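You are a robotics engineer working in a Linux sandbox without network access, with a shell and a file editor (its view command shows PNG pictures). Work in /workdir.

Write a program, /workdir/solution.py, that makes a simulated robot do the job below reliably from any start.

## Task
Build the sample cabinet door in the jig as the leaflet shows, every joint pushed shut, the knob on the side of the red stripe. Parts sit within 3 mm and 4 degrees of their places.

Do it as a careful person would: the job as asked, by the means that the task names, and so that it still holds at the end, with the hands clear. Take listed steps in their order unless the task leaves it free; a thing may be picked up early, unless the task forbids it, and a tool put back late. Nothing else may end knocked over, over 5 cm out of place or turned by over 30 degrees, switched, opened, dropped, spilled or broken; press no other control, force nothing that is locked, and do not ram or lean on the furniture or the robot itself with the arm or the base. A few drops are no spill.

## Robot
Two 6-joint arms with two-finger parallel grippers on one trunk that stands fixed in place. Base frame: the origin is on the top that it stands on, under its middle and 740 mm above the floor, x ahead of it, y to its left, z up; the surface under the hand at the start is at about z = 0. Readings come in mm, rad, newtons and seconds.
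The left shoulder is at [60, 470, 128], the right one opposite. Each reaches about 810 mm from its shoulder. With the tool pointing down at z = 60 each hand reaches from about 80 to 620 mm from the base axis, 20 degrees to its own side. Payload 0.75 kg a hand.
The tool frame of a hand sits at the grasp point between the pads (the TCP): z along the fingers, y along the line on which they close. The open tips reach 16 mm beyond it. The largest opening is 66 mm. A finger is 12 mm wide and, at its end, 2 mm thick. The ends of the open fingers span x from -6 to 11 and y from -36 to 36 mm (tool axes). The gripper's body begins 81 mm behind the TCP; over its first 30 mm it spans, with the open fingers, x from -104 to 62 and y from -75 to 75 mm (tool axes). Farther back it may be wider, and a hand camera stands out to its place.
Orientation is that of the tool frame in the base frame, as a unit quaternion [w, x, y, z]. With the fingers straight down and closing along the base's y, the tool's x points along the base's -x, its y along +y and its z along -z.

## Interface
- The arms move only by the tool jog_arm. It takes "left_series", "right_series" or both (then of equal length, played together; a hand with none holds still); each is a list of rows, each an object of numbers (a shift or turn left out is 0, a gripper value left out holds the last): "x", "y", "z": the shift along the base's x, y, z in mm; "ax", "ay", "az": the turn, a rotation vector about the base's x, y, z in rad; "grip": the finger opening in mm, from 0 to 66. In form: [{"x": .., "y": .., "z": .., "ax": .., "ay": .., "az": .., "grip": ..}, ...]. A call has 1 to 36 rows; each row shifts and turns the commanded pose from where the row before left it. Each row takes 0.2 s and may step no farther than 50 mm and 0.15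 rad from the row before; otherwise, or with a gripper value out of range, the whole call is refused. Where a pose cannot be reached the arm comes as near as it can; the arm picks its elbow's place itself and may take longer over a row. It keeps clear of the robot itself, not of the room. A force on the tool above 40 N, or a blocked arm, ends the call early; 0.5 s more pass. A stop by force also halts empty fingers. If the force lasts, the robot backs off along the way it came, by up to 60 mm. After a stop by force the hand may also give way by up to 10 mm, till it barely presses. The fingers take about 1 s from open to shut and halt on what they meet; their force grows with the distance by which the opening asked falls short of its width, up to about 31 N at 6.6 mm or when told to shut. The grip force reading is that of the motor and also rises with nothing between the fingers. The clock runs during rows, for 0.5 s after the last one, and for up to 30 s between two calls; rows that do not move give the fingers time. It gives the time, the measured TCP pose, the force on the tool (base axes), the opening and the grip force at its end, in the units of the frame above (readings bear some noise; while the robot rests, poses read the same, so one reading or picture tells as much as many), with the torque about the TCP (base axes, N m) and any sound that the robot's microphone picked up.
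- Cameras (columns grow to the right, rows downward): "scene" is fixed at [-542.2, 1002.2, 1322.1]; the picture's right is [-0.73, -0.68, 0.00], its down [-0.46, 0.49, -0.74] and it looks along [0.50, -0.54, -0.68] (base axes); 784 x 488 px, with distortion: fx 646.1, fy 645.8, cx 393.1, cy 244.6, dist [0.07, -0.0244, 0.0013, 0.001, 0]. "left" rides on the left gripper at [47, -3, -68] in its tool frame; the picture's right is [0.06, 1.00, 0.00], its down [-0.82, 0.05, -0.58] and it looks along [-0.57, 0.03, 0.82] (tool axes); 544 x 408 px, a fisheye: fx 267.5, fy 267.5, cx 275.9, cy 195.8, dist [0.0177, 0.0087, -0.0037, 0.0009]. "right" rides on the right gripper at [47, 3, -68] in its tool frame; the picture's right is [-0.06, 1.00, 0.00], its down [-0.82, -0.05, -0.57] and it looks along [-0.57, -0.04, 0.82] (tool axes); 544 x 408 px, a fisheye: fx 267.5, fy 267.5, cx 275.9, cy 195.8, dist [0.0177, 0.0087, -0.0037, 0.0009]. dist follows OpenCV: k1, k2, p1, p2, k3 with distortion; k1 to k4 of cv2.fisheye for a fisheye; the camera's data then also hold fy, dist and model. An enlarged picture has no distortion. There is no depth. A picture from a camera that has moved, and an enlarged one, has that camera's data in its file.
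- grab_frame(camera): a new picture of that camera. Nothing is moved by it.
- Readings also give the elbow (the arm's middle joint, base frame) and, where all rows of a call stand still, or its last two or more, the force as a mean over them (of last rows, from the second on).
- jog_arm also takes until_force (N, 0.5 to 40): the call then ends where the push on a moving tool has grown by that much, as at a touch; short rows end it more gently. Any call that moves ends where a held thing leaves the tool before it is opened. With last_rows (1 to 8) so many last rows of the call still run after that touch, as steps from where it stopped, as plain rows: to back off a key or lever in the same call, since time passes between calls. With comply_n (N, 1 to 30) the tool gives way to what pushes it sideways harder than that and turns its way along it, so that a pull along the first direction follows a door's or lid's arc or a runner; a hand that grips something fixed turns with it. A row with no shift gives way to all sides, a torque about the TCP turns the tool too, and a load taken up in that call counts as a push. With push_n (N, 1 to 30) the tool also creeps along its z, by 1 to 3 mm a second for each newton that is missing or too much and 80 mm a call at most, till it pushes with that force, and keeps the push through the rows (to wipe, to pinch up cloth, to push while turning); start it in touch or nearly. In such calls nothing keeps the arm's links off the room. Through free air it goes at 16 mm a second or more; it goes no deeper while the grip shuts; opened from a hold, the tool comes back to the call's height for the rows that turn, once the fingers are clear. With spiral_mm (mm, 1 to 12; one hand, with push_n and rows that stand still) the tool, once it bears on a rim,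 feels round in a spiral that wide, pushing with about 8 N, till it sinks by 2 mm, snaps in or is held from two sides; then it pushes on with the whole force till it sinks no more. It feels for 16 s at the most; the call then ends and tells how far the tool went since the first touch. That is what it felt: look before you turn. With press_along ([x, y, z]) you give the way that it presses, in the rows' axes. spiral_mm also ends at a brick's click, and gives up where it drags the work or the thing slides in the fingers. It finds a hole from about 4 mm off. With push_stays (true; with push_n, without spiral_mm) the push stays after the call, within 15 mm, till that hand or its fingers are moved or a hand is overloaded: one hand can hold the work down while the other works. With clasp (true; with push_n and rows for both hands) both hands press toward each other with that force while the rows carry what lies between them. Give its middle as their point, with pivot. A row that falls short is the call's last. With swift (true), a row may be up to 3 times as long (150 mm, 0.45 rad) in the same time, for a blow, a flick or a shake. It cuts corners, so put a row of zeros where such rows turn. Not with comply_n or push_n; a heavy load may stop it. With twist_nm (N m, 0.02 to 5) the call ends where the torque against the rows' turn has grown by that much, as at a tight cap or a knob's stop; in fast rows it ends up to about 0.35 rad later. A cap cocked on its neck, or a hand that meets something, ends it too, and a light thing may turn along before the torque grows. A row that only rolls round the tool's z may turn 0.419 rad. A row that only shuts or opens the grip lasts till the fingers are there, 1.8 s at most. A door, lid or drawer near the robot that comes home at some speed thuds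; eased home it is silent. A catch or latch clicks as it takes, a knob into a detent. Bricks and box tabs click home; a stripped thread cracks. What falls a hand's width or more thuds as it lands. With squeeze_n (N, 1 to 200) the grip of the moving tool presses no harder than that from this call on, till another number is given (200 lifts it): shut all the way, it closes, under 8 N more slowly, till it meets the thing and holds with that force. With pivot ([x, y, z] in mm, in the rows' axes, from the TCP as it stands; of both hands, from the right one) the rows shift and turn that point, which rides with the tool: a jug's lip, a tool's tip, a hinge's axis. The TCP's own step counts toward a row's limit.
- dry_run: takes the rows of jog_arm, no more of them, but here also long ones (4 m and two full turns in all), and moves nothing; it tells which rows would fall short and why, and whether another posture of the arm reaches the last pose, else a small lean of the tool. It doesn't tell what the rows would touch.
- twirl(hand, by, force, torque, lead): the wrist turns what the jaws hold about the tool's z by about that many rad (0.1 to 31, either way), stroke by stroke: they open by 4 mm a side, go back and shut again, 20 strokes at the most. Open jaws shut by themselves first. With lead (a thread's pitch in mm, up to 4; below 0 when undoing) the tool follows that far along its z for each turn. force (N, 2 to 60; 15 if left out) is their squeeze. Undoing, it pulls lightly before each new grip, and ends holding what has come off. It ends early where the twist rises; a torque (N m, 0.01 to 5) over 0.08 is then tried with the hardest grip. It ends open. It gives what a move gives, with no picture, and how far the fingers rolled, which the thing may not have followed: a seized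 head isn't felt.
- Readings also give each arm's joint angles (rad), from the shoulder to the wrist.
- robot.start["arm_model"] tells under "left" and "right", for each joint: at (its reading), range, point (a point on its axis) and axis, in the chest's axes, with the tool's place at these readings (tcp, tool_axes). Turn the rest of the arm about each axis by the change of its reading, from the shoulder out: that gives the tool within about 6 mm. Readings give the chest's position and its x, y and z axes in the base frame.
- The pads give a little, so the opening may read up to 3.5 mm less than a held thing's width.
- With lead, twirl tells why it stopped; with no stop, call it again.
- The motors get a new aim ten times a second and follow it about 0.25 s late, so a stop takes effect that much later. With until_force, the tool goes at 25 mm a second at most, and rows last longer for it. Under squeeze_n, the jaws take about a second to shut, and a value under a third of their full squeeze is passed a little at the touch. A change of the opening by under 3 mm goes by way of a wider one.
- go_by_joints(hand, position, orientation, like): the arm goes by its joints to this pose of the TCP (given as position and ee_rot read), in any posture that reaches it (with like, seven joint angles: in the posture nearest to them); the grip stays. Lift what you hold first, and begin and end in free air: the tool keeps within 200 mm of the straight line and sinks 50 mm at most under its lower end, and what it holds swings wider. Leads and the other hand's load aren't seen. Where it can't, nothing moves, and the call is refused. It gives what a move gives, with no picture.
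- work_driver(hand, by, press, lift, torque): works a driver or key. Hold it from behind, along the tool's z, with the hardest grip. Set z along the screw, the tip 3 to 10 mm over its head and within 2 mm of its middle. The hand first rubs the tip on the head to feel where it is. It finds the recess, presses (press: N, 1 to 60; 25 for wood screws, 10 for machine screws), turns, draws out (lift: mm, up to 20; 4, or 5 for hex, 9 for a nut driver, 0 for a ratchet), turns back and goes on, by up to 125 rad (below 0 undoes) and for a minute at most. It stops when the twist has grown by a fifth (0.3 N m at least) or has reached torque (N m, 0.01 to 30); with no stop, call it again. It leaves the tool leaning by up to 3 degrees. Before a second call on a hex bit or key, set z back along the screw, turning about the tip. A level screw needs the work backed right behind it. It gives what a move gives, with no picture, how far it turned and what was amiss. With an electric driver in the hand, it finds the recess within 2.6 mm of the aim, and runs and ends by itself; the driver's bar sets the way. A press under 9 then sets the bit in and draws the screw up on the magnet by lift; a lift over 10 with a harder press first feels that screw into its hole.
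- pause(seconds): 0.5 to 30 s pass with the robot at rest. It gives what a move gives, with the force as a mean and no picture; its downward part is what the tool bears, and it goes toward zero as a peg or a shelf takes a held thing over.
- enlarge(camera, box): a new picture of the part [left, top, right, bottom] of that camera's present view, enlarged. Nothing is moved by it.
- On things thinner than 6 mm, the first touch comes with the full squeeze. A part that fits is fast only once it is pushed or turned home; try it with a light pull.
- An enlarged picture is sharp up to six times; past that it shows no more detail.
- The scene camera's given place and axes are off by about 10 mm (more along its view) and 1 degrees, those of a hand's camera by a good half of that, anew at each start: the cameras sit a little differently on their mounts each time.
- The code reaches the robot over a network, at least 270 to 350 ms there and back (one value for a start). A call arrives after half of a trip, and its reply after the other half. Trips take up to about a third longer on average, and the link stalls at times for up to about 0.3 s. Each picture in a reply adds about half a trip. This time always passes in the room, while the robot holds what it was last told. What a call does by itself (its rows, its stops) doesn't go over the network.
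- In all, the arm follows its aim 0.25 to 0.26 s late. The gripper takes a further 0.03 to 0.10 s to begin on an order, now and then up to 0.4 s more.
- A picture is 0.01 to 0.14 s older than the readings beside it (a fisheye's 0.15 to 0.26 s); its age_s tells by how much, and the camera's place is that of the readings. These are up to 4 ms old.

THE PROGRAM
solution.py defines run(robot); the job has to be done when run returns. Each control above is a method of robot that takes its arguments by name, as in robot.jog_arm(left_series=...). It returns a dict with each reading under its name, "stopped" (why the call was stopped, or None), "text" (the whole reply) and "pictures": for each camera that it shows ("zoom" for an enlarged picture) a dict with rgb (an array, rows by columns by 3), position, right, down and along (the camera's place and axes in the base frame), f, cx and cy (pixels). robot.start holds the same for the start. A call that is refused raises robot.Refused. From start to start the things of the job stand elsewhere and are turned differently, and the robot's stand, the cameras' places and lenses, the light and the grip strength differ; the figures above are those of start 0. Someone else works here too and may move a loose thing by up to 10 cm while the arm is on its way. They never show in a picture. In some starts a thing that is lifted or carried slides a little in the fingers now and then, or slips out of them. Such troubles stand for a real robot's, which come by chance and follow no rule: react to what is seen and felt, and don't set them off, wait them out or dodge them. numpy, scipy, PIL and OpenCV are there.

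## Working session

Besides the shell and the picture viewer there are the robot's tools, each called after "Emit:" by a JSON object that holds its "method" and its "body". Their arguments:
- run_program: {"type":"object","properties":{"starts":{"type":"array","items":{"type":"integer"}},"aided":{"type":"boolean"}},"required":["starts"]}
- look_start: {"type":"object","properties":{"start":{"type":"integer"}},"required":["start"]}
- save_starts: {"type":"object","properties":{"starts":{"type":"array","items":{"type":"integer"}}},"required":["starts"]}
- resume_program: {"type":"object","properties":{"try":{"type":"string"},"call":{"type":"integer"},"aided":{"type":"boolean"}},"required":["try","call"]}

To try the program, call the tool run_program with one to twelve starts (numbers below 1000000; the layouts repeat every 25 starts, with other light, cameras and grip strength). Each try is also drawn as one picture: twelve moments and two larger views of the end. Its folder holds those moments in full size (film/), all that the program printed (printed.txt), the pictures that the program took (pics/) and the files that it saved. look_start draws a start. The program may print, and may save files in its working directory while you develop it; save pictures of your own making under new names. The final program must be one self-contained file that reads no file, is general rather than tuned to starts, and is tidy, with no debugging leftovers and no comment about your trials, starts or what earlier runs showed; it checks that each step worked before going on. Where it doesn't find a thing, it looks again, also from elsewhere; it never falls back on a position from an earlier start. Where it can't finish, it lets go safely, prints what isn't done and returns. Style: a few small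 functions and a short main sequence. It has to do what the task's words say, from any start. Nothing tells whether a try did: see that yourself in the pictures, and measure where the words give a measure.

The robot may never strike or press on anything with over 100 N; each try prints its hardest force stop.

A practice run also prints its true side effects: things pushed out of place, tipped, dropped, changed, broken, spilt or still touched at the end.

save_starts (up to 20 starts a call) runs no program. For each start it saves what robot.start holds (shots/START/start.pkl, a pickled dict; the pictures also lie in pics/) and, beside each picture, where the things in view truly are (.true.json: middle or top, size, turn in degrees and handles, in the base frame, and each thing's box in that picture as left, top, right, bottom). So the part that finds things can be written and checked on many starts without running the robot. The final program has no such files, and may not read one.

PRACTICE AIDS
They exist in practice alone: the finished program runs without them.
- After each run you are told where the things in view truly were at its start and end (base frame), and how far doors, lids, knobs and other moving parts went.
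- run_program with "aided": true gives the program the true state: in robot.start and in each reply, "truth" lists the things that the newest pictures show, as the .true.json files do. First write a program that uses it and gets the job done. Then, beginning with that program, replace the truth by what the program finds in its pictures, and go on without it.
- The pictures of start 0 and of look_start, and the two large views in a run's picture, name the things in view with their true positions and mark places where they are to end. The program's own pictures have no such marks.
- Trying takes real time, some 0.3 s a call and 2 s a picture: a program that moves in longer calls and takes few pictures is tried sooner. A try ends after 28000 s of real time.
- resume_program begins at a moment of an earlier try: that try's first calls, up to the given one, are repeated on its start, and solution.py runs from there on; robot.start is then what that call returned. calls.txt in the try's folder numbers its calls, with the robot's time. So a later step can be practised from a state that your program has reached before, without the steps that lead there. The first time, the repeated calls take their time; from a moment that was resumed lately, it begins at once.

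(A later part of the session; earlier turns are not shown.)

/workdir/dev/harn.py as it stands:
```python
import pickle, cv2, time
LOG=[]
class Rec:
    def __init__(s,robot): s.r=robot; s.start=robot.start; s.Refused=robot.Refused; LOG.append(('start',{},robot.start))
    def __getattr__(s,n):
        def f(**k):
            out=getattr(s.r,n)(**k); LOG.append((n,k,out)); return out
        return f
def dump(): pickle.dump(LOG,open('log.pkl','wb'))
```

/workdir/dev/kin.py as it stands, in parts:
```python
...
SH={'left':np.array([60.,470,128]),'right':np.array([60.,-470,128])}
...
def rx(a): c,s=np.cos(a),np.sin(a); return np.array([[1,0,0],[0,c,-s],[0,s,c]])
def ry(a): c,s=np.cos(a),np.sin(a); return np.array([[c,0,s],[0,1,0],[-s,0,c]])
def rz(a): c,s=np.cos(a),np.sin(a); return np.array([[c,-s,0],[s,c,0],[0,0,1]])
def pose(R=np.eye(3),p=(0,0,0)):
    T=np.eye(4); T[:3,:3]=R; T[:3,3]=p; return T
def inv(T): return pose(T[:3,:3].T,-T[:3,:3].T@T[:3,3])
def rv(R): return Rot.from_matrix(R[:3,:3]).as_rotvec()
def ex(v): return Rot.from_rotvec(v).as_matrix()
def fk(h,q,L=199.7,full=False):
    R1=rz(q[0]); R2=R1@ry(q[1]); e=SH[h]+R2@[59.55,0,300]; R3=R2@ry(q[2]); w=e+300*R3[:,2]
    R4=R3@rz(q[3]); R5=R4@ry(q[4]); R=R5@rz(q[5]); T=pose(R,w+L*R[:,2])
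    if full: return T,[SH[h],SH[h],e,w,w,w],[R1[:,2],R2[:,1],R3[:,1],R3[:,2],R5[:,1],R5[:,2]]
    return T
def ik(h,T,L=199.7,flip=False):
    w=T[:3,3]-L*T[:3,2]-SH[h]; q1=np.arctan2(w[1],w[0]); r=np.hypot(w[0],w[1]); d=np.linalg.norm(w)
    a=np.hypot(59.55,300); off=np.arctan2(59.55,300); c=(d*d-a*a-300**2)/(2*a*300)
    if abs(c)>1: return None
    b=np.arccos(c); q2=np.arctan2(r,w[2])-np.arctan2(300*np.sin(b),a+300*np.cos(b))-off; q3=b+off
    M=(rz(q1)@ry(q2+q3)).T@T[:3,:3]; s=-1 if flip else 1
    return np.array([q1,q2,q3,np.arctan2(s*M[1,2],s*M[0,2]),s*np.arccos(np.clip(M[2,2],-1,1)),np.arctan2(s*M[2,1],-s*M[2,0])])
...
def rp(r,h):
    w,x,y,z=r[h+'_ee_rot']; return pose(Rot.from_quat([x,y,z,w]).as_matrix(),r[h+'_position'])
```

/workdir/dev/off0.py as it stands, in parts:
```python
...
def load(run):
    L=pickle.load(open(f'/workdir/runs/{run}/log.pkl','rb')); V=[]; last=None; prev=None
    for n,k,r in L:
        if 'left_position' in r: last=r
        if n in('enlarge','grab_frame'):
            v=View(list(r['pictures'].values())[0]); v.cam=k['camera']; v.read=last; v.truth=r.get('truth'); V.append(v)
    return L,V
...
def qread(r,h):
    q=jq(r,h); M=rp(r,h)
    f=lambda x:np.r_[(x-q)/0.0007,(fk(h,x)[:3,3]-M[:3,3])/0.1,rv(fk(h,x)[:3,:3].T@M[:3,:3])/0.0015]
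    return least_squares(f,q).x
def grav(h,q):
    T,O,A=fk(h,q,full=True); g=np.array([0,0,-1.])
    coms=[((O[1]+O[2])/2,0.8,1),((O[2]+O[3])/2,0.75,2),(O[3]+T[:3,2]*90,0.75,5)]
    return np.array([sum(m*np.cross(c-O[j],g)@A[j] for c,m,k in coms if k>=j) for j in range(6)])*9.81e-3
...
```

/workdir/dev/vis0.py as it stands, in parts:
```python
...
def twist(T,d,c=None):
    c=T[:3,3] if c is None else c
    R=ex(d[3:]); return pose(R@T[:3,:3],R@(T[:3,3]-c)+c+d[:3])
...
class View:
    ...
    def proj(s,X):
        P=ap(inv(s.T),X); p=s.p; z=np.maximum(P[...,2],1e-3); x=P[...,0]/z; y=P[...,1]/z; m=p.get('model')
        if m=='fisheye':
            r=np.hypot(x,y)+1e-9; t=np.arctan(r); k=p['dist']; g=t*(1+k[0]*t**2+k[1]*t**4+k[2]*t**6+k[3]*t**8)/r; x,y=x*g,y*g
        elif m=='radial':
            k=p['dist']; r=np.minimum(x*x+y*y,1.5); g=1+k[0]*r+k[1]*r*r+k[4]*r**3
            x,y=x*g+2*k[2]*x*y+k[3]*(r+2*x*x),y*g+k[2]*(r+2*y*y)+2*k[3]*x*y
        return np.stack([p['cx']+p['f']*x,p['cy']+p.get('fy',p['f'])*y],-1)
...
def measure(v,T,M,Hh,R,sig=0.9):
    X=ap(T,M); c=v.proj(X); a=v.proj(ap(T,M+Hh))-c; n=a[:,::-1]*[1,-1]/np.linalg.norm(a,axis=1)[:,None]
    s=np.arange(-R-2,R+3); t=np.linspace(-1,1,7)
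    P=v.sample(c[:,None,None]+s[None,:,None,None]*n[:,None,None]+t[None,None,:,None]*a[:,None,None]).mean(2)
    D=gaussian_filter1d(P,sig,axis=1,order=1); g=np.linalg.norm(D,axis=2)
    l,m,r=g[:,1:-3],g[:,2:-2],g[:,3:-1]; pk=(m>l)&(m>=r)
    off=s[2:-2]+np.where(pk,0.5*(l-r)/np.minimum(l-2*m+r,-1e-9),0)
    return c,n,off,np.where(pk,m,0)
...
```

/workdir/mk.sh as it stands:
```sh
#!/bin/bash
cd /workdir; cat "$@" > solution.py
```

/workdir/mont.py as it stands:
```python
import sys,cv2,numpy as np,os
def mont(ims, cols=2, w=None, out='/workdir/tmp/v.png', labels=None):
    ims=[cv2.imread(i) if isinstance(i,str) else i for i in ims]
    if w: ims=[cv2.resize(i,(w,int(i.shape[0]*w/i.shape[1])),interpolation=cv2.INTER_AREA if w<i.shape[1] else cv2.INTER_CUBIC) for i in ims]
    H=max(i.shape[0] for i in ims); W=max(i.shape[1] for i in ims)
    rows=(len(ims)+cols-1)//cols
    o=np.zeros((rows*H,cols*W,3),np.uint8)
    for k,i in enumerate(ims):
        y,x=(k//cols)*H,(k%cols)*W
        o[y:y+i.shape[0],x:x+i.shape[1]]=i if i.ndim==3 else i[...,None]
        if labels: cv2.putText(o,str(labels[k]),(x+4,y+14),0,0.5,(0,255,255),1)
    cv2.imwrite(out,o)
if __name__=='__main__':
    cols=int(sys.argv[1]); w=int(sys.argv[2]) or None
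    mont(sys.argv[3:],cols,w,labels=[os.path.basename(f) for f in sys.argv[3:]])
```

```bash
cd /workdir && cat runs/007_start2/printed.txt; ls runs/007_start2/pics/*zoom.png | sed -n '1p;4p;6p;7p' | xargs python3 mont.py 2 0
```

```text
[-0.9  0.1  1.5  0.   1.5 -1.9]
[-0.9  0.1  1.5  0.   1.5  2.8]
a pos-cmd [-1.9  2.9  4.4] pos [308.1  62.9 204.4] dq mrad [ -8.7   6.    6.7  24.  -21.8 -15.7] F [-3.7  7.1 -1. ]
b pos-cmd [-1.7  2.6  4.4] pos [308.3  62.6 204.4] dq mrad [ -8.7   6.    6.7  24.  -21.8 -14.7] F [-3.3  5.8 -0.2]
x2 pos-cmd [-3.7  2.1  3.5] pos [308.3  62.1 203.5] dq mrad [ -4.7   7.8   1.4  22.8 -19.9 -10.6] F [-8.3 11.7 -4.3]
x2 pos-cmd [-3.1  1.6  4.4] pos [310.9  61.6 204.4] dq mrad [ -4.7   8.6   3.   21.6 -18.1  -7.5] F [-8.9 12.1 -4.7]
x2 pos-cmd [-3.1  2.2  3.9] pos [312.9  62.2 203.9] dq mrad [ -5.8  10.4  -0.5  20.5 -16.2  -9.5] F [-6.6 10.2 -3.4]
x2 pos-cmd [-3.1  1.6  4. ] pos [314.9  61.6 204. ] dq mrad [ -5.9   9.3   1.   21.3 -14.4  -6.4] F [-8.  10.9 -5.8]
x2 pos-cmd [-4.   1.5  4.1] pos [316.   61.5 204.1] dq mrad [ -3.    9.2  -1.6  20.2 -12.4  -6.4] F [-8.3 12.2 -4.8]
x2 pos-cmd [-3.5  1.8  4.9] pos [318.5  61.8 204.9] dq mrad [ -5.1  11.2   1.8  21.  -15.5  -7.5] F [-8.6 11.7 -5.3]
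x-2 pos-cmd [-1.4  1.8  4.9] pos [318.6  61.8 204.9] dq mrad [ -9.    6.2   7.4  22.2 -19.4 -11.4] F [-1.4  2.9  1.2]
x-2 pos-cmd [0.2 2.6 3.5] pos [318.2  62.6 203.5] dq mrad [-12.9   2.3   8.   23.3 -19.4 -15.4] F [ 3.3 -4.1  4.4]
x-2 pos-cmd [0.8 1.8 3.1] pos [316.8  61.8 203.1] dq mrad [-12.8  -1.6  13.5  24.5 -21.2 -17.5] F [ 3.  -3.3  4.4]
x-2 pos-cmd [0.5 1.1 1.1] pos [314.5  61.1 201.1] dq mrad [-13.7  -5.4  12.   25.6 -21.1 -16.5] F [ 4.6 -5.1  5.2]
x-2 pos-cmd [0.8 0.4 0.9] pos [312.8  60.4 200.9] dq mrad [-11.7  -9.2  17.4  24.8 -21.9 -15.6] F [ 0.1 -0.6  0.9]
x-2 pos-cmd [ 0.9  0.9 -2.3] pos [310.9  60.9 197.7] dq mrad [-12.7 -12.   13.7  26.  -21.8 -17.7] F [ 6.9 -9.9  3.9]
x-2 pos-cmd [ 1.2  0.3 -2.9] pos [309.2  60.3 197.1] dq mrad [-12.6 -15.8  16.   25.2 -21.5 -18.8] F [  6.3 -10.3   4.6]
x-2 pos-cmd [ 1.  -0.4 -4.2] pos [307.   59.6 195.8] dq mrad [-11.7 -19.5  17.2  25.4 -21.3 -16. ] F [  7.  -10.4   3.4]
x-2 pos-cmd [ 0.7 -0.2 -7.2] pos [304.7  59.8 192.8] dq mrad [-12.7 -23.2  12.4  26.6 -18.  -16.2] F [  8.8 -12.5   4.4]
x-2 pos-cmd [ 0.6 -0.8 -8.3] pos [302.6  59.2 191.7] dq mrad [ -9.7 -24.8  11.5  25.8 -17.7 -15.4] F [  9.  -13.7   4.2]
x2 pos-cmd [-1.5 -0.8 -8.2] pos [302.5  59.2 191.8] dq mrad [ -5.7 -21.2   6.4  24.6 -16.  -11.2] F [ 5.9 -8.3  0.5]
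x2 pos-cmd [-1.5  0.2 -8.2] pos [304.5  60.2 191.8] dq mrad [ -6.7 -17.5   1.2  23.4 -14.3 -10. ] F [ 0.2 -1.4 -4.1]
x2 pos-cmd [-2.2  1.1 -7.6] pos [305.8  61.1 192.4] dq mrad [ -5.6 -13.8  -2.   22.2 -12.5  -9.8] F [-2.1  1.8 -4.2]
x2 pos-cmd [-1.9  0.9 -5.4] pos [308.1  60.9 194.6] dq mrad [ -7.7 -10.   -2.3  23.  -10.8 -10.7] F [-4.2  4.6 -6.1]
y2 pos-cmd [-0.4 -0.6 -4.4] pos [309.6  61.4 195.6] dq mrad [ -6.1 -15.8   9.9  22.2 -15.  -11.8] F [ 5.  -8.2  1.5]
y2 pos-cmd [ 0.1 -1.7 -5.3] pos [310.1  62.3 194.7] dq mrad [ -7.5 -19.7  14.1  22.3 -17.1  -9.9] F [  6.5 -11.3   4.9]
y2 pos-cmd [ 0.1 -1.5 -7.7] pos [310.1  64.5 192.3] dq mrad [ -6.9 -25.4  14.1  21.4 -19.2 -11. ] F [  7.7 -13.5   3.2]
y2 pos-cmd [-0.1 -1.  -8.9] pos [309.9  67.  191.1] dq mrad [ -7.2 -26.2  13.2  22.6 -21.3 -10. ] F [  8.8 -14.9   3.5]
y2 pos-cmd [-0.4 -1.7 -8.6] pos [309.6  68.3 191.4] dq mrad [ -6.6 -27.9  16.1  21.7 -23.3  -8. ] F [  9.4 -14.7   2.1]
y2 pos-cmd [-0.1 -1.5 -9.4] pos [309.9  70.5 190.6] dq mrad [ -6.9 -28.6  15.   20.8 -22.3  -9. ] F [  9.6 -14.6   3.5]
y-2 pos-cmd [-0.2  0.6 -9.3] pos [309.8  70.6 190.7] dq mrad [ -9.6 -22.9   7.1  21.7 -20.3 -14. ] F [ 6.3 -8.7  0. ]
y-2 pos-cmd [-1.3  1.6 -8.8] pos [308.7  69.6 191.2] dq mrad [ -9.2 -17.2  -0.8  22.6 -18.3 -13. ] F [-0.3  1.4 -5.4]
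y-2 pos-cmd [-0.8  2.4 -6.3] pos [309.2  68.4 193.7] dq mrad [-11.9  -9.4  -1.9  23.4 -16.2 -16. ] F [-2.9  3.2 -5.9]
y-2 pos-cmd [-0.5  2.3 -2.5] pos [309.5  66.3 197.5] dq mrad [-12.5  -3.7   0.1  24.3 -14.1 -15.9] F [-3.3  7.1 -6.1]
y-2 pos-cmd [-0.4  2.9  0. ] pos [309.6  64.9 200. ] dq mrad [-12.1   2.2  -1.1  25.2 -13.  -16.8] F [-5.1  8.8 -5.8]
y-2 pos-cmd [-0.5  3.1  2.1] pos [309.5  63.1 202.1] dq mrad [-12.7   6.   -2.3  26.  -12.8 -17.7] F [-6.2 11.2 -4.9]
y-2 pos-cmd [-1.3  3.2  4.6] pos [308.7  61.2 204.6] dq mrad [-11.2  11.9  -1.6  24.8 -14.5 -15.6] F [-7.7 12.4 -5.8]
y-2 pos-cmd [-1.3  2.6  4.8] pos [308.7  58.6 204.8] dq mrad [-10.7   8.8   2.1  25.7 -15.2 -14.4] F [-8.  12.6 -4.7]
y-2 pos-cmd [-2.7  2.9  4. ] pos [307.3  56.9 204. ] dq mrad [ -8.3  11.7  -2.4  25.5 -14.8 -12.2] F [-7.7 12.2 -5.1]
y-2 pos-cmd [-2.4  3.   4.1] pos [307.6  55.  204.1] dq mrad [ -8.8  11.6  -3.9  26.3 -12.4 -13.1] F [-7.9 13.1 -5.7]
y2 pos-cmd [-2.3  0.8  4.1] pos [307.7  54.8 204.1] dq mrad [ -6.3   5.7   5.6  23.5 -14.8 -10.2] F [-3.4  3.5 -0.1]
y2 pos-cmd [-2.  -0.6  3.5] pos [308.   55.4 203.5] dq mrad [ -5.7  -0.2  11.1  22.7 -17.2  -9.4] F [ 2.6 -4.7  4.8]
y2 pos-cmd [-1.6 -1.5  1.8] pos [308.4  56.5 201.8] dq mrad [ -4.2  -6.1  17.4  21.8 -19.5  -8.6] F [ 2.7 -6.1  3.5]
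y2 pos-cmd [-1.4 -1.4 -1. ] pos [308.6  58.6 199. ] dq mrad [ -5.7 -12.   15.7  23.  -21.8  -8.7] F [ 4.5 -7.3  4.4]
z2 pos-cmd [-1.2 -0.6 -3.7] pos [308.8  59.4 198.3] dq mrad [ -5.7 -12.4   7.6  23.2 -13.2  -9.1] F [ 1.4 -1.5 -2. ]
z2 pos-cmd [-1.5  0.4 -6. ] pos [308.5  60.4 198. ] dq mrad [ -7.7 -12.7   1.4  23.3 -13.7  -9.6] F [-2.9  2.9 -5.2]
z2 pos-cmd [-1.4  0.7 -6.4] pos [308.6  60.7 199.6] dq mrad [ -7.7 -13.    0.1  23.4 -14.2 -10. ] F [-3.3  3.7 -6.6]
z2 pos-cmd [-0.9 -0.1 -5.4] pos [309.1  59.9 202.6] dq mrad [ -7.7 -13.3   4.8  23.6 -12.6 -10.4] F [-3.9  4.6 -6.9]
z2 pos-cmd [-0.3  0.1 -5. ] pos [309.7  60.1 205. ] dq mrad [ -8.7 -13.5   5.4  23.7 -15.1 -12.9] F [-3.9  4.8 -6.8]
z2 pos-cmd [-0.2  0.3 -4.4] pos [309.8  60.3 207.6] dq mrad [ -8.7 -13.6   6.9  23.9 -15.5 -13.3] F [-4.   4.8 -6.3]
z-2 pos-cmd [-0.1  0.3 -2.1] pos [309.9  60.3 207.9] dq mrad [ -8.7 -13.5  13.4  23.7 -24.1 -12.9] F [ 3.4 -6.7  2.9]
z-2 pos-cmd [ 0.3 -0.2 -0.8] pos [310.3  59.8 207.2] dq mrad [ -8.7 -13.3  16.8  23.6 -23.6 -12.4] F [ 4.9 -9.1  5.1]
z-2 pos-cmd [ 0.   0.  -1.9] pos [310.   60.  204.1] dq mrad [ -8.7 -13.   14.1  23.4 -19.2 -12. ] F [ 6.4 -8.7  4.6]
z-2 pos-cmd [ 0.4 -0.2 -0.8] pos [310.4  59.8 203.2] dq mrad [ -8.7 -10.7  15.4  23.3 -18.7 -11.6] F [ 3.6 -7.4  4.8]
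z-2 pos-cmd [ 0.1  0.3 -1.3] pos [310.1  60.3 200.7] dq mrad [ -8.7 -10.4  14.6  23.2 -20.2 -11.1] F [ 5.4 -8.7  5. ]
z-2 pos-cmd [0.3 0.  0.2] pos [310.3  60.  200.2] dq mrad [ -8.7 -10.   16.7  23.  -21.8 -10.7] F [ 3.8 -6.1  5.4]
z-2 pos-cmd [ 0.4  0.1 -0.8] pos [310.4  60.1 197.2] dq mrad [ -8.7  -9.6  12.8  22.9 -19.2 -10.3] F [ 4.5 -7.   5. ]
z-2 pos-cmd [ 0.2  0.2 -0.6] pos [310.2  60.2 195.4] dq mrad [ -8.7  -9.1  13.8  22.7 -20.7  -9.8] F [ 5.4 -7.6  5.8]
z-2 pos-cmd [-0.1  0.5 -0.7] pos [309.9  60.5 193.3] dq mrad [ -8.7  -8.6  10.8  22.5 -20.2  -9.4] F [ 5.8 -7.2  4.4]
z-2 pos-cmd [-0.2  1.  -0.2] pos [309.8  61.  191.8] dq mrad [ -8.7  -8.   11.7  22.4 -21.6  -8.9] F [ 5.6 -8.3  4.4]
z2 pos-cmd [-0.2  0.9 -2.2] pos [309.8  60.9 191.8] dq mrad [ -8.7  -8.6   5.8  22.5 -13.2 -11.4] F [ 2.7 -2.2 -0.9]
z2 pos-cmd [-1.   1.7 -4.7] pos [309.   61.7 191.3] dq mrad [ -8.7  -9.1  -0.2  22.7 -13.7 -11.8] F [-1.3  2.1 -5. ]
z2 pos-cmd [-1.4  2.2 -6.2] pos [308.6  62.2 191.8] dq mrad [ -8.7  -9.6  -4.2  22.9 -12.2 -12.3] F [-3.1  3.8 -6.3]
z2 pos-cmd [-1.2  1.4 -4.9] pos [308.8  61.4 195.1] dq mrad [ -8.7 -10.   -2.3  23.  -12.8 -12.7] F [-2.7  4.4 -5.8]
```

View /workdir/tmp/v.png

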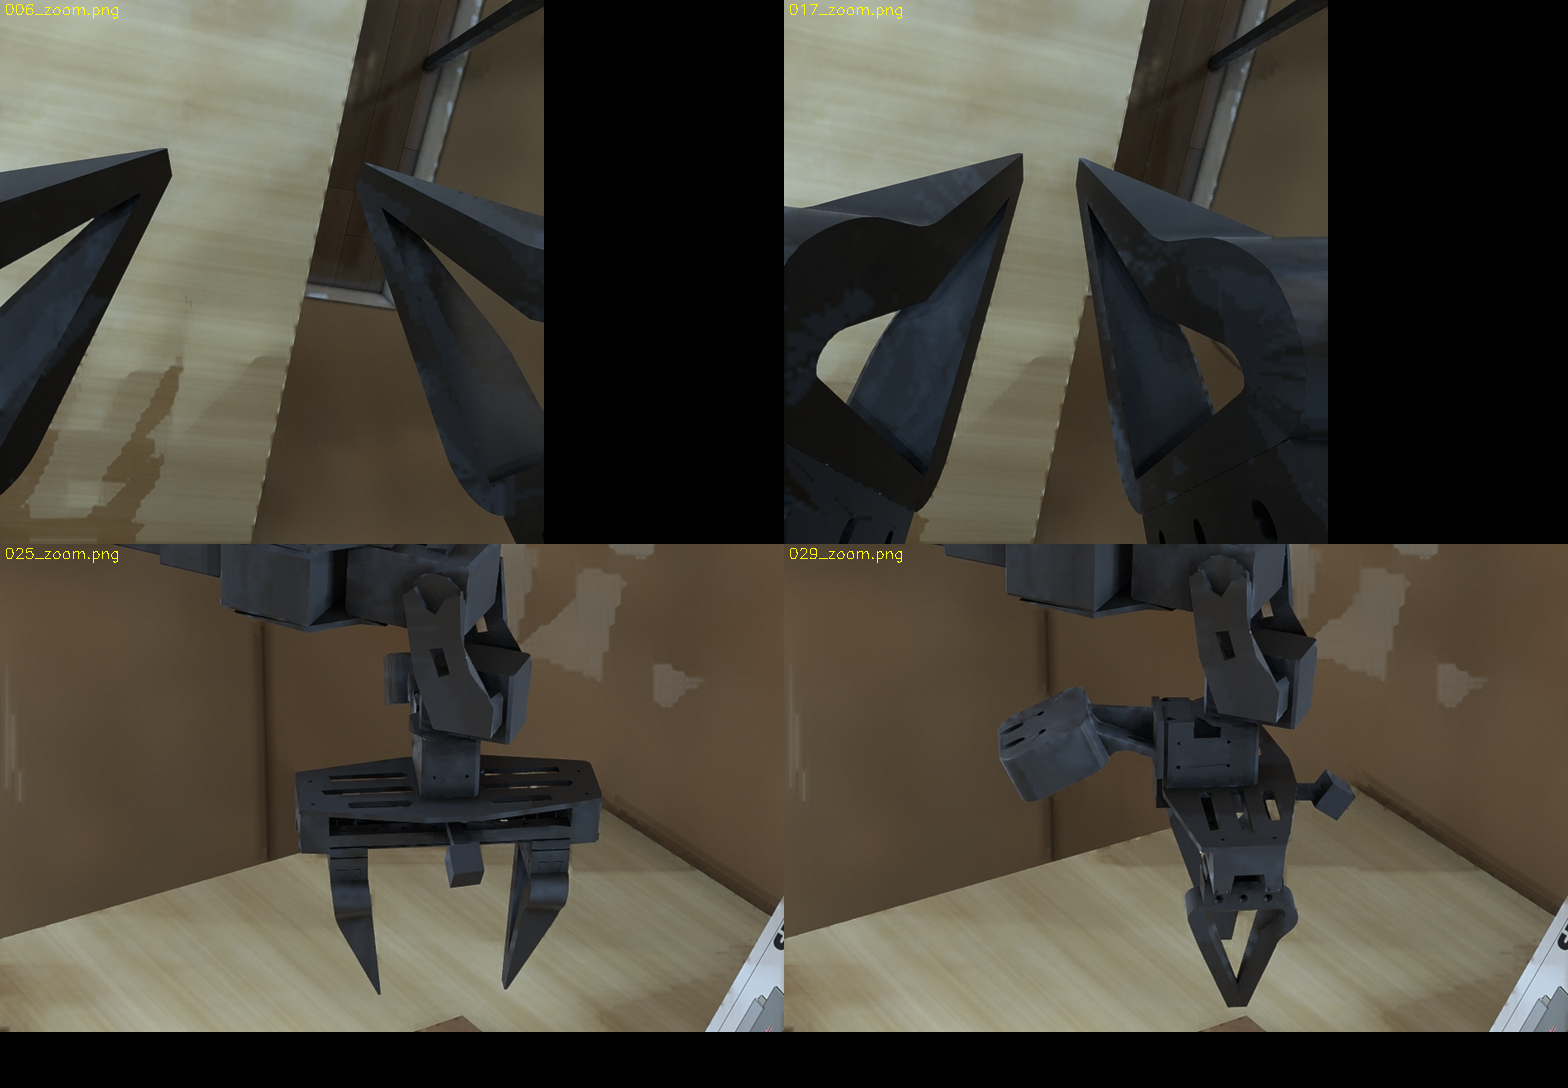

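```bash
cd /workdir && cat > tmp/a.py <<'EOF'
exec(open('/workdir/dev/off0.py').read())
L,V=load('007_start2'); V=V[:5]
mt=pose(ex(np.radians([0.24,0.39,-0.51])),[2.58,3.55,6.95])
for v in V:
    q=qread(v.read,'left'); v.T=inv(fk('left',q))@v.T0@mt; v.op=v.read['left_opening']; print(v.op,v.T[:3,3])
def back(v,uv,y):
    d=v.T[:3,:3]@[(uv[0]-v.p['cx'])/v.p['f'],(uv[1]-v.p['cy'])/v.p['f'],1]; return d
def tri(obs):
    A=[];b=[]
    for v,s,uv in obs:
        d=back(v,uv,0); d/=np.linalg.norm(d); Pm=np.eye(3)-np.outer(d,d)
        A.append(Pm@np.diag([1,s,1])); b.append(Pm@(v.T[:3,3]-[0,s*v.op/2,0]))
    x=np.linalg.lstsq(np.vstack(A),np.concatenate(b),rcond=None); return x[0],x[1]
a,c=V[0],V[3]
print(tri([(a,-1,(167,149)),(a,1,(366,162)),(c,-1,(238,153)),(c,1,(296,158))]))
print(tri([(a,-1,(171,175)),(a,1,(358,187)),(c,-1,(239,181)),(c,1,(292,186))]))
print('hole apex',tri([(a,-1,(140,193)),(a,1,(382,207)),(c,-1,(225,199)),(c,1,(303,202))]))
def line(obs,zs):
    out=[]
    for z in zs:
        A=[];b=[]
        for v,s,p,q in obs:
            n=np.cross(back(v,p,0),back(v,q,0)); n/=np.linalg.norm(n); A.append([n[0],s*n[1]]); b.append(n@(v.T[:3,3]-[0,s*v.op/2,z]))
        out.append(np.r_[np.linalg.lstsq(np.array(A),np.array(b),rcond=None)[0],z])
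    return np.array(out)
print('E1',line([(a,-1,(164,148),(0,174)),(a,1,(368,162),(544,226)),(c,-1,(236,153),(30,207)),(c,1,(298,158),(485,236))],(16,-30)))
print('E3',line([(a,-1,(171,175),(40,432)),(a,1,(358,187),(440,432)),(c,-1,(239,181),(155,465)),(c,1,(292,186),(340,480))],(16,-30)))
print('E4',line([(a,-1,(167,149),(0,199)),(a,1,(366,162),(515,240)),(c,-1,(238,153),(150,220)),(c,1,(296,158),(370,235))],(16,-30)))
# friction
h='left'; cmd=None; R=[]
for n,k,r in L[-62:]:
    if n!='jog_arm': continue
    if cmd is None: cmd=rp(r,h)
    else:
        for row in k[h+'_series']: cmd[:3,3]+=[row.get(c,0) for c in 'xyz']
    q=qread(r,h); T,O,A=fk(h,q,full=True); tau=np.array([A[j]@(np.cross((T[:3,3]-O[j])/1000,r[h+'_force'])+r[h+'_moment']) for j in range(6)])
    R.append(np.r_[(ik(h,cmd)-q)*1000,tau])
R=np.array(R)
for j in range(6):
    p=np.polyfit(R[:,j],R[:,6+j],1); print(j,'K',-p[0]*1000,'resid Nm',np.std(np.polyval(p,R[:,j])-R[:,6+j]).round(3),'tau range',R[:,6+j].min(),R[:,6+j].max())
EOF
time python3 tmp/a.py
```

```text
66.0 [ 41.36   1.44 -64.63]
50.0 [ 41.39   1.3  -64.87]
34.8 [ 41.27   1.35 -64.81]
19.0 [ 41.25   1.49 -64.76]
0.4 [ 41.26   1.48 -64.96]
(array([ 9.88,  0.11, 14.8 ]), array([11.63]))
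(array([ 0.51, -0.25, 13.66]), array([11.89]))
hole apex (array([ 3.59,  1.68, -3.4 ]), array([7.45]))
E1 [[ 10.2   -1.18  16.  ]
 [ 16.64  26.06 -30.  ]]
E3 [[  2.06  -0.74  16.  ]
 [-16.83   5.16 -30.  ]]
E4 [[  9.66   0.04  16.  ]
 [ 18.49   5.04 -30.  ]]
0 K 65.28060887238512 resid Nm 0.27 tau range -0.5690130749209275 0.605204790692344
1 K -16.65757961863642 resid Nm 1.382 tau range -1.8521000661658535 2.5661969373124682
2 K 445.15841356603113 resid Nm 1.489 tau range -4.7589628028908235 4.839688366232122
3 K -0.7409880253879586 resid Nm 0.13 tau range -0.2404608575396273 0.298409748950798
4 K -346.99738348353236 resid Nm 1.559 tau range -3.2961237097263782 3.2832138286763843
5 K -0.03908569852106138 resid Nm 0.016 tau range -0.03248787246600487 0.04789990644372081
real	0m1.046s
user	0m0.863s
sys	0m0.153s
```

```bash
cd /workdir && cat > tmp/a.py <<'EOF'
exec(open('/workdir/dev/off0.py').read())
L,V=load('007_start2'); V=V[:5]
mt=pose(ex(np.radians([0.24,0.39,-0.51])),[2.58,3.55,6.95])
C0=np.mean([inv(fk('left',qread(v.read,'left')))@v.T0@mt for v in V],0); C0[:3,:3]=ex(rv(C0))
for v in V: v.op=v.read['left_opening']
# params: E1 (x,y at z=13; x,y at z=-22), E3 (x,y at z=13, x,y at z=-35), E2 (y,z at x=9; y,z at x=1), cam(y,rx,rz)
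x=np.array([10.6,0.6,15.5,21.3, 0.8,-0.4,-18.9,5.8, 0.1,14.8,-0.2,13.7, 0,0,0]); x0=x.copy()
def lines(x): return [([x[0],x[1],13],[x[2],x[3],-22],8),([x[4],x[5],11],[x[6],x[7],-35],10),([8.5,x[8],x[9]],[2,x[10],x[11]],2)]
def pts(x,v):
    M=[];H=[]
    for s in(-1,1):
        for a,b,n in lines(x):
            a=np.array(a)*[1,s,1]+[0,s*v.op/2,0]; b=np.array(b)*[1,s,1]+[0,s*v.op/2,0]; t=(np.arange(n)+.5)/n
            M.append(a+t[:,None]*(b-a)); H.append(np.tile((b-a)/n*.4,(n,1)))
    v.T=twist(C0,np.array([0,x[12],0,x[13]/100,0,x[14]/100])); return np.vstack(M),np.vstack(H)
for R in (10,6,4,3):
    D=[]
    for v in V[:4]:
        M,H=pts(x,v); c,n,off,amp=measure(v,np.eye(4),M,H,R); k=amp.argmax(1); i=np.arange(len(k))
        D.append((c,n,off[i,k],(amp[i,k]>0.02)&(c>8).all(1)&(c<536).all(1)))
    def res(x): return np.concatenate([(((v.proj(pts(x,v)[0]) -c)*n).sum(1)-o)[ok] for v,(c,n,o,ok) in zip(V,D)]+[(x-x0)*0.03])
    r=least_squares(lambda x:res(x),x,loss='cauchy',f_scale=0.7); x=r.x; print(x,np.median(abs(r.fun)),len(r.fun))
ims=[]
for v in (V[1],V[4]):
    M,H=pts(x,v); im=v.rgb[:,:,::-1].copy()*1
    for p in v.proj(M): cv2.circle(im,tuple((p*16).astype(int)),20,(0,255,0),-1,cv2.LINE_AA,4)
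    ims.append(im)
mont(ims,2)
EOF
time python3 tmp/a.py
```

```text
[ 10.15   2.63  17.06  18.43  -2.35   0.54 -18.78   5.09   0.03  15.74   0.04  15.93  -1.98  -0.52  -0.62] 0.0966316932985658 171
[ 10.21   2.52  16.97  18.63  -2.18   0.46 -18.8    5.11   0.03  15.67  -0.03  15.64  -1.88  -0.42  -0.52] 0.06408041646780391 169
[ 10.25   2.43  16.95  18.68  -2.17   0.45 -18.8    5.11   0.02  15.65  -0.03  15.63  -1.85  -0.4   -0.5 ] 0.057850540539961415 169
[ 10.26   2.41  16.94  18.7   -2.17   0.45 -18.8    5.11   0.02  15.65  -0.03  15.63  -1.85  -0.4   -0.49] 0.0585616379073102 169
real	0m0.826s
user	0m0.906s
sys	0m0.086s
```

View /workdir/tmp/v.png

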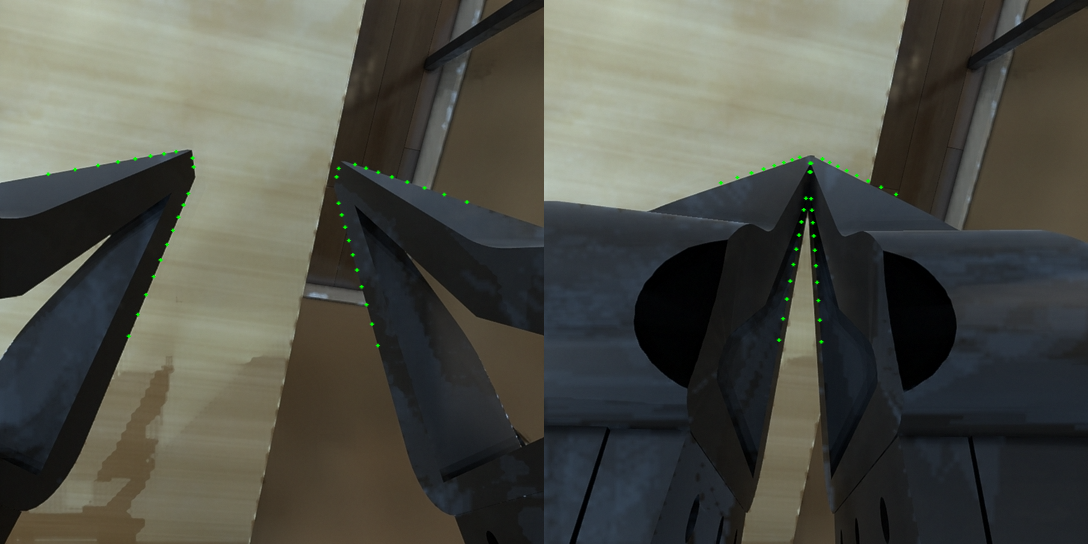

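```bash
cd /workdir
cat > tmp/a.py <<'EOF'
exec(open('/workdir/dev/off0.py').read())
def tr(*p): return pose(p=p)
def model(h,q,T0,x,terms):
    P=dict(dq=x[:6],m=x[6:12],b=x[12:18],g=x[18:22],l=x[22:28],h=x[28:40],t=x[40:46])
    qq=q+P['dq']; qq[1:5]+=P['g']*grav(h,q)[1:5]; qq=qq+P['h'][:6]*np.sin(q)+P['h'][6:]*np.cos(q); l=P['l']*300; t=P['t']
    T=tr(*(SH[h]+P['b'][:3]*300))@pose(ex(P['b'][3:]))@pose(rz(qq[0])@rx(t[0]))@tr(l[0],l[1],0)@pose(ry(qq[1]))@tr(59.55,0,300+l[2])@pose(rx(t[1])@rz(t[2])@ry(qq[2]))@tr(l[4],0,300+l[3])@pose(rx(t[3])@rz(qq[3])@rx(t[4])@ry(qq[4]))@tr(0,l[5],199.7)@pose(rx(t[5])@rz(qq[5]))
    return T@inv(fk(h,q))@T0@pose(ex(P['m'][3:]),P['m'][:3]*300)
for run in ('006_start2','006_start27'):
  D0,_,_=pickle.load(open(f'tmp/{run}.pkl','rb'))
  for h in SH:
    D=[(qq,T0,T,np.linalg.inv(np.linalg.cholesky(np.linalg.inv(H+1e-6*np.eye(6))*1.0+np.diag([.2**2]*3+[.0005**2]*3)))) for c,T0,T,H,q,qq,_ in D0 if c==h]
    for terms in ('','B','g','l','h','t','gl','glht'):
        sg=np.r_[[.06]*6,[.02]*6,[.02]*3,[.01 if terms else 1e-6]*3,[.01*('g' in terms)]*4,[.01*('l' in terms)]*6,[.01*('h' in terms)]*12,[.01*('t' in terms)]*6]; ix=np.where(sg>0)[0]
        def full(y): x=np.zeros(46); x[ix]=y*sg[ix]; return x
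        def res(y):
            x=full(y); o=[]
            for q,T0,T,W in D:
                C=model(h,q,T0,x,terms); o.append(W@np.r_[C[:3,3]-T[:3,3],rv(C[:3,:3]@T[:3,:3].T)])
            return np.r_[np.concatenate(o),y]
        r=least_squares(res,np.zeros(len(ix)),loss='soft_l1',f_scale=2,max_nfev=8); x=full(r.x)
        print(run[4:],h,terms,round(r.cost,1),{'':np.r_[np.degrees(x[:6]),x[12:15]*300],'B':np.degrees(x[15:18]),'g':np.degrees(x[18:22]),'l':x[22:28]*300,'t':np.degrees(x[40:46]),'h':np.degrees(x[28:40])}.get(terms,''))
EOF
time python3 tmp/a.py
```

```text
start2 left  307.5 [-0.31  0.1  -0.11 -0.15 -1.71 -6.69 -2.69 -1.08 -0.92]
start2 left B 281.3 [ 0.03 -0.   -0.01]
start2 left g 325.6 [ 0.06 -0.01  0.   -0.02]
start2 left l 264.2 [-0.21 -0.61 -0.35 -0.22  0.12 -0.41]
start2 left h 245.0 [ 0.01  0.04 -0.01  0.01 -0.04 -0.07 -0.01  0.    0.06 -0.01 -0.04  0.07]
start2 left t 300.0 [ 0.08 -0.01  0.04 -0.13 -0.16 -0.05]
start2 left gl 309.0 
start2 left glht 318.1 
start2 right  349.0 [-1.56  0.01 -0.14  2.55  1.78 -1.6   1.66 -0.34  1.18]
start2 right B 349.7 [ 0.06  0.03 -0.04]
start2 right g 278.9 [-0.01 -0.01 -0.01  0.01]
start2 right l 324.8 [ 0.18 -0.32  0.21  0.23 -0.28 -0.09]
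start2 right h 353.4 [-0.03 -0.01 -0.01  0.03  0.05  0.02 -0.02  0.    0.01  0.05 -0.02 -0.04]
start2 right t 279.5 [ 0.09  0.06 -0.02 -0.02 -0.05 -0.06]
start2 right gl 262.3 
start2 right glht 447.1 
start27 left  437.8 [ 0.03 -0.76  0.24 -0.4  -1.52 -5.58 -2.55  0.83  0.24]
start27 left B 781.8 [-0.01  0.01  0.01]
start27 left g 596.3 [-0.04  0.04  0.05 -0.  ]
start27 left l 429.7 [-0.03 -0.32  0.36 -0.06  0.12 -0.21]
start27 left h 976.1 [ 0.01  0.01  0.01 -0.04 -0.02 -0.02  0.05 -0.02 -0.   -0.03  0.01  0.02]
start27 left t 1126.1 [ 0.01 -0.06  0.03 -0.1  -0.11 -0.01]
start27 left gl 919.8 
start27 left glht 888.7 
start27 right  216.8 [-1.39 -0.03  0.1   2.23  1.48 -2.45  1.67 -0.26  1.09]
start27 right B 445.7 [ 0.04  0.03 -0.04]
start27 right g 456.9 [-0.   -0.   -0.05 -0.  ]
start27 right l 363.3 [ 0.01 -0.24  0.13  0.03 -0.14 -0.06]
start27 right h 222.3 [-0.03 -0.   -0.    0.04  0.04 -0.   -0.01 -0.    0.01  0.05 -0.   -0.02]
start27 right t 487.6 [ 0.09  0.03  0.   -0.01 -0.04 -0.05]
start27 right gl 465.0 
start27 right glht 315.6 
real	0m49.255s
user	0m51.409s
sys	0m0.080s
```

```bash
cd /workdir && python3 - <<'EOF'
s=open('tmp/a.py').read()
s=s.replace("r=least_squares(res,np.zeros(len(ix)),loss='soft_l1',f_scale=2,max_nfev=8); x=full(r.x)","""y=np.zeros(len(ix))
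        for it in range(3):
            r0=res(y); J=np.array([(res(y+1e-4*e)-r0)*1e4 for e in np.eye(len(y))]).T; d=np.zeros(len(y)); w=np.ones(len(r0))
            for k in range(8):
                d=-np.linalg.solve(J.T@(J*w[:,None]),J.T@(w*r0)); w=1/(1+((r0+J@d)/2.5)**2); w[-len(y):]=1
            y=y+d
        r0=res(y); cost=(3.125*np.log1p((r0/2.5)**2)).sum(); x=full(y)""").replace("round(r.cost,1)","round(cost,1)")
open('tmp/a.py','w').write(s)
EOF
time python3 tmp/a.py
```

```text
start2 left  38.5 [-0.18  0.14 -0.48 -0.25 -1.56 -6.47 -4.34  0.24 -1.7 ]
start2 left B 37.6 [-0.02  0.07 -0.  ]
start2 left g 33.6 [ 0.01  0.19 -0.04 -0.11]
start2 left l 30.4 [-1.27 -0.2   1.14  1.88  1.07  0.42]
start2 left h 26.9 [ 0.04  0.27  0.22  0.09 -0.31 -0.05  0.23  0.18 -0.2   0.14 -0.1  -0.  ]
start2 left t 33.6 [ 0.08 -0.06  0.03  0.06 -0.06  0.01]
start2 left gl 29.8 
start2 left glht 21.5 
start2 right  52.4 [-1.01  0.07  0.09  2.27  1.53 -1.16  5.18 -0.68  2.82]
start2 right B 50.9 [-0.01 -0.11 -0.02]
start2 right g 49.1 [ 0.    0.01 -0.01 -0.28]
start2 right l 46.6 [ 0.32 -0.02 -0.61  0.54  0.4  -1.49]
start2 right h 43.9 [ 0.26  0.17  0.01 -0.15  0.03  0.07 -0.    0.32 -0.11 -0.1  -0.06 -0.01]
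start2 right t 45.7 [-0.1   0.06 -0.   -0.05  0.    0.2 ]
start2 right gl 45.4 
start2 right glht 33.9 
start27 left  69.5 [-0.1   0.16 -0.49 -0.3  -1.54 -5.65 -4.36  1.89 -2.21]
start27 left B 65.7 [ 0.05  0.21 -0.  ]
start27 left g 61.8 [ 0.02  0.18  0.16 -0.02]
start27 left l 62.2 [-0.93 -0.22  0.78  1.28  1.02  0.13]
start27 left h 55.2 [ 0.05  0.31  0.33  0.01 -0.49 -0.06  0.24  0.28 -0.1   0.09 -0.1  -0.02]
start27 left t 63.1 [ 0.08 -0.03  0.08  0.04 -0.06  0.09]
start27 left gl 60.0 
start27 left glht 51.6 
start27 right  47.5 [-0.88  0.17  0.1   2.29  1.53 -1.9   6.1  -1.6   3.36]
start27 right B 46.6 [-0.06  0.1  -0.02]
start27 right g 45.1 [ 0.01 -0.02  0.06 -0.17]
start27 right l 44.9 [ 0.38  0.38 -0.13  0.42  0.22 -0.91]
start27 right h 40.2 [ 0.29  0.19 -0.11 -0.17  0.27  0.08  0.07  0.27 -0.12 -0.14 -0.03 -0.02]
start27 right t 40.1 [-0.1   0.07 -0.01 -0.02 -0.04  0.09]
start27 right gl 43.2 
start27 right glht 30.9 
real	0m22.986s
user	0m23.094s
sys	0m0.064s
```

```bash
cd /workdir && mkdir -p src && cat > src/a_geom.py <<'EOF'
"""Builds the sample cabinet door in its jig with two arms.

The hand cameras survey the table, which also calibrates the arms. Each part is then
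picked up, passed between the hands where reach or grip demands it, lined up over its
joint by fitting its edges in both hand cameras, pushed home and checked.
Lengths are in mm, angles in rad, poses are 4 x 4 matrices in the base frame.
"""
import itertools

import cv2
import numpy as np
from numpy.linalg import inv, norm
from scipy.ndimage import gaussian_filter1d
from scipy.spatial import ConvexHull
from scipy.spatial.transform import Rotation

X, Y, Z = range(3)
PI = np.pi
RANDOM = np.random.default_rng(0)


class Failed(Exception):
    """A step did not work."""


# ---------------------------------------------------------------- poses

def shift(x=0.0, y=0.0, z=0.0):
    """Pose, or array of poses, of a pure shift."""
    T = np.zeros(np.broadcast(x, y, z).shape + (4, 4)) + np.eye(4)
    T[..., X, 3], T[..., Y, 3], T[..., Z, 3] = x, y, z
    return T


def turn(axis, angle):
    """Pose, or array of poses, of a turn about a coordinate axis."""
    T = np.zeros(np.shape(angle) + (4, 4)) + np.eye(4)
    i, j = (axis + 1) % 3, (axis + 2) % 3
    T[..., i, i] = T[..., j, j] = np.cos(angle)
    T[..., j, i] = np.sin(angle)
    T[..., i, j] = -T[..., j, i]
    return T


def to_pose(vector):
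    """Pose from a shift and a rotation vector."""
    T = shift(*vector[:3])
    T[:3, :3] = cv2.Rodrigues(np.array(vector[3:], float))[0]
    return T


def step_between(A, B):
    """Shift and rotation vector, in base axes, that lead from pose A to pose B."""
    return np.r_[B[:3, 3] - A[:3, 3], Rotation.from_matrix(B[:3, :3] @ A[:3, :3].T).as_rotvec()]


def stepped(T, step):
    """Pose T after a shift and a turn in base axes."""
    return shift(*(T[:3, 3] + step[:3])) @ to_pose(np.r_[0, 0, 0, step[3:]]) @ shift(*-T[:3, 3]) @ T


def carry(T, points):
    """Points given in a pose, or in each of an array of poses, seen from outside."""
    if T.ndim == 2:
        return np.asarray(points) @ T[:3, :3].T + T[:3, 3]
    return np.asarray(points) @ np.swapaxes(T[..., :3, :3], -1, -2) + T[..., None, :3, 3]


def grid(*axes):
    """One flat array for each axis, together holding all combinations."""
    return [a.ravel() for a in np.meshgrid(*axes, indexing="ij")]


def unit(v):
    return v / norm(v, axis=-1, keepdims=True)

EOF
cat > src/b_kin.py <<'EOF'

# ---------------------------------------------------------------- arm geometry

SIDES = {"left": 1, "right": -1}
SHOULDER = np.array([60.0, 470.0, 128.0])
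UPPER_ARM, ELBOW_OFFSET, FOREARM, WRIST_TO_TCP = 300.0, 59.55, 300.0, 199.7
JOINT_SIGNS = {"left": np.array([-1, 1, 1, -1, 1, -1]), "right": np.ones(6)}
JOINT_LOW = np.array([-2.6, -1.5, 0.35, -2.4, 0.25, -2.95])
JOINT_HIGH = np.array([2.6, 1.15, 2.7, 2.4, 2.1, 2.95])
JOINT_PLAY = np.array([3.3, 16.0, 8.0, 10.0, 5.0, 4.0]) / 1000


def shoulder(side):
    return SHOULDER * [1, SIDES[side], 1]


def arm_links(side, q):
    """Poses of upper arm, forearm and tool for joint angles q."""
    q = np.moveaxis(q, -1, 0)
    upper = shift(*shoulder(side)) @ turn(Z, q[0]) @ turn(Y, q[1])
    fore = upper @ shift(ELBOW_OFFSET, 0, UPPER_ARM) @ turn(Y, q[2])
    wrist = fore @ shift(z=FOREARM) @ turn(Z, q[3]) @ turn(Y, q[4]) @ turn(Z, q[5])
    return upper, fore, wrist @ shift(z=WRIST_TO_TCP)


def forward(side, q):
    return arm_links(side, q)[2]


def inverse(side, T):
    """Joint angles for tool poses, elbow up; out of reach the elbow angle is out of range."""
    w = T[..., :3, 3] - WRIST_TO_TCP * T[..., :3, Z] - shoulder(side)
    upper, lean = np.hypot(ELBOW_OFFSET, UPPER_ARM), np.arctan2(ELBOW_OFFSET, UPPER_ARM)
    cosine = ((w * w).sum(-1) - upper ** 2 - FOREARM ** 2) / (2 * upper * FOREARM)
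    bend = np.arccos(np.clip(cosine, -1, 1))
    waist = np.arctan2(w[..., Y], w[..., X])
    lift = (np.arctan2(np.hypot(w[..., X], w[..., Y]), w[..., Z]) - lean
            - np.arctan2(FOREARM * np.sin(bend), upper + FOREARM * np.cos(bend)))
    M = turn(Y, -lift - bend - lean) @ turn(Z, -waist) @ T
    return np.stack([waist, lift, bend + lean, np.arctan2(M[..., Y, Z], M[..., X, Z]),
                     np.arccos(np.clip(M[..., Z, Z], -1, 1)),
                     np.arctan2(M[..., Z, Y], -M[..., Z, X])], -1)


def joint_margin(q):
    """How far joint angles are inside the working range."""
    return np.minimum(q - JOINT_LOW, JOINT_HIGH - q).min(-1)


def read_joints(side, reply):
    """Joint angles of a reply, sharpened by its finer reading of the tool's position."""
    q = np.delete(reply[side + "_joint angles"], 2) * JOINT_SIGNS[side]
    place = forward(side, q)[:3, 3]
    J = (forward(side, q + 1e-4 * np.eye(6))[:, :3, 3] - place).T / 1e-4
    miss = np.array(reply[side + "_position"]) - place
    return q + J.T @ np.linalg.solve(J @ J.T + 200 ** 2 * np.eye(3), miss)

EOF
cat > dev/p4.py <<'EOF'
def look_pose(p,look,head):
    z=unit(np.array(look,float)-p); x=np.array([np.cos(head),np.sin(head),0.]); x=unit(x-z*(x@z))
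    T=shift(*p); T[:3,:3]=np.array([x,np.cross(z,x),z]).T
    return T@turn(Y,0.3)@shift(-47,0,68)
class A:
    def __init__(s,robot,h): s.r=robot; s.h=h; s.q=read_joints(h,robot.start); s.aim=s.q.copy()
    def go(s,q1,still=0,**k):
        n=1
        while True:
            t=np.linspace(0,1,n+1); t=0.4*t+0.6*(1-np.cos(PI*t))/2
            P=forward(s.h,s.aim+(q1-s.aim)*t[:,None]); S=np.array([step_between(a,b) for a,b in zip(P[:-1],P[1:])])
            if norm(S[:,:3],axis=1).max()<45 and norm(S[:,3:],axis=1).max()<0.145: break
            n+=1
        rows=[dict(zip(['x','y','z','ax','ay','az'],map(float,r))) for r in S]+[{}]*still
        for i in range(0,len(rows),36):
            r=s.r.jog_arm(**{s.h+'_series':rows[i:i+36]},**k)
            if r['stopped']: print('STOP',r['stopped'])
        s.aim=q1; s.q=read_joints(s.h,r); return r
SURVEY=[((330,230,440),(320,60,0),90),((290,70,430),(310,0,0),150),((190,190,420),(400,80,0),180),((440,200,440),(230,120,0),30),((350,400,450),(470,380,0),150),((300,400,470),(170,330,0),45)]
def survey_q(h):
    s=SIDES[h]; return [inverse(h,look_pose(np.array(p)*[1,s,1],np.array(l)*[1,s,1],np.radians(a)*s)) for p,l,a in SURVEY]
def run(robot):
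    robot=Rec(robot); arms={h:A(robot,h) for h in SIDES}; np.set_printoptions(precision=1,suppress=True,linewidth=200); out=open('out.txt','w')
    try:
        arms['right'].go(survey_q('right')[-1])
        for h in ('left','right'):
            a=arms[h]
            for i,q in enumerate(survey_q(h)):
                a.go(q,1); robot.enlarge(camera=h,box=[110,0,440,330])
                if i==0: robot.enlarge(camera=h,box=[90,40,460,408])
                if i in(0,4):
                    lag=[]
                    for d in (0.04,-0.04,0.04): a.go(q+d); lag.append(a.aim-a.q)
                    print(h,i,(lag[2]-lag[1])*500,(lag[2]+lag[1])*500,file=out)
    finally: dump()
EOF
./mk.sh src/a_geom.py src/b_kin.py dev/harn.py dev/p4.py; python3 -c "
from solution import *
np.set_printoptions(precision=2,suppress=True)
for h in SIDES:
    for q in survey_q(h): print(q,joint_margin(q).round(2),forward(h,q)[:3,3],forward(h,q)[:3,2])
"
```

```text
[-0.79  0.31  0.61 -0.08  2.18  0.73] -0.08 [328.53 178.45 375.4 ] [-0.02 -0.07 -1.  ]
[-0.96  0.69  0.2  -0.26  2.36 -0.6 ] -0.26 [287.65  84.34 316.23] [-0.21 -0.01 -0.98]
[-1.   -0.14  1.31 -0.01  1.68 -1.02] 0.42 [246.66 174.75 361.78] [ 0.15 -0.25 -0.96]
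[-0.68  0.61  0.2  -0.2   2.46  1.79] -0.36 [364.14 194.29 351.77] [-0.18 -0.01 -0.98]
[-0.31  0.11  0.9   0.12  2.16  0.27] -0.06 [390.84 384.09 379.92] [ 0.    0.11 -0.99]
[-0.48 -0.22  1.2   0.05  2.24  1.9 ] -0.14 [262.84 371.54 401.86] [-0.06  0.07 -1.  ]
[ 0.79  0.31  0.61  0.08  2.18 -0.73] -0.08 [ 328.53 -178.45  375.4 ] [-0.02  0.07 -1.  ]
[0.96 0.69 0.2  0.26 2.36 0.6 ] -0.26 [287.65 -84.34 316.23] [-0.21  0.01 -0.98]
[ 1.   -0.14  1.31  0.01  1.68  1.02] 0.42 [ 246.66 -174.75  361.78] [ 0.15  0.25 -0.96]
[ 0.68  0.61  0.2   0.2   2.46 -1.79] -0.36 [ 364.14 -194.29  351.77] [-0.18  0.01 -0.98]
[ 0.31  0.11  0.9  -0.12  2.16 -0.27] -0.06 [ 390.84 -384.09  379.92] [ 0.   -0.11 -0.99]
[ 0.48 -0.22  1.2  -0.05  2.24 -1.9 ] -0.14 [ 262.84 -371.54  401.86] [-0.06 -0.07 -1.  ]
```

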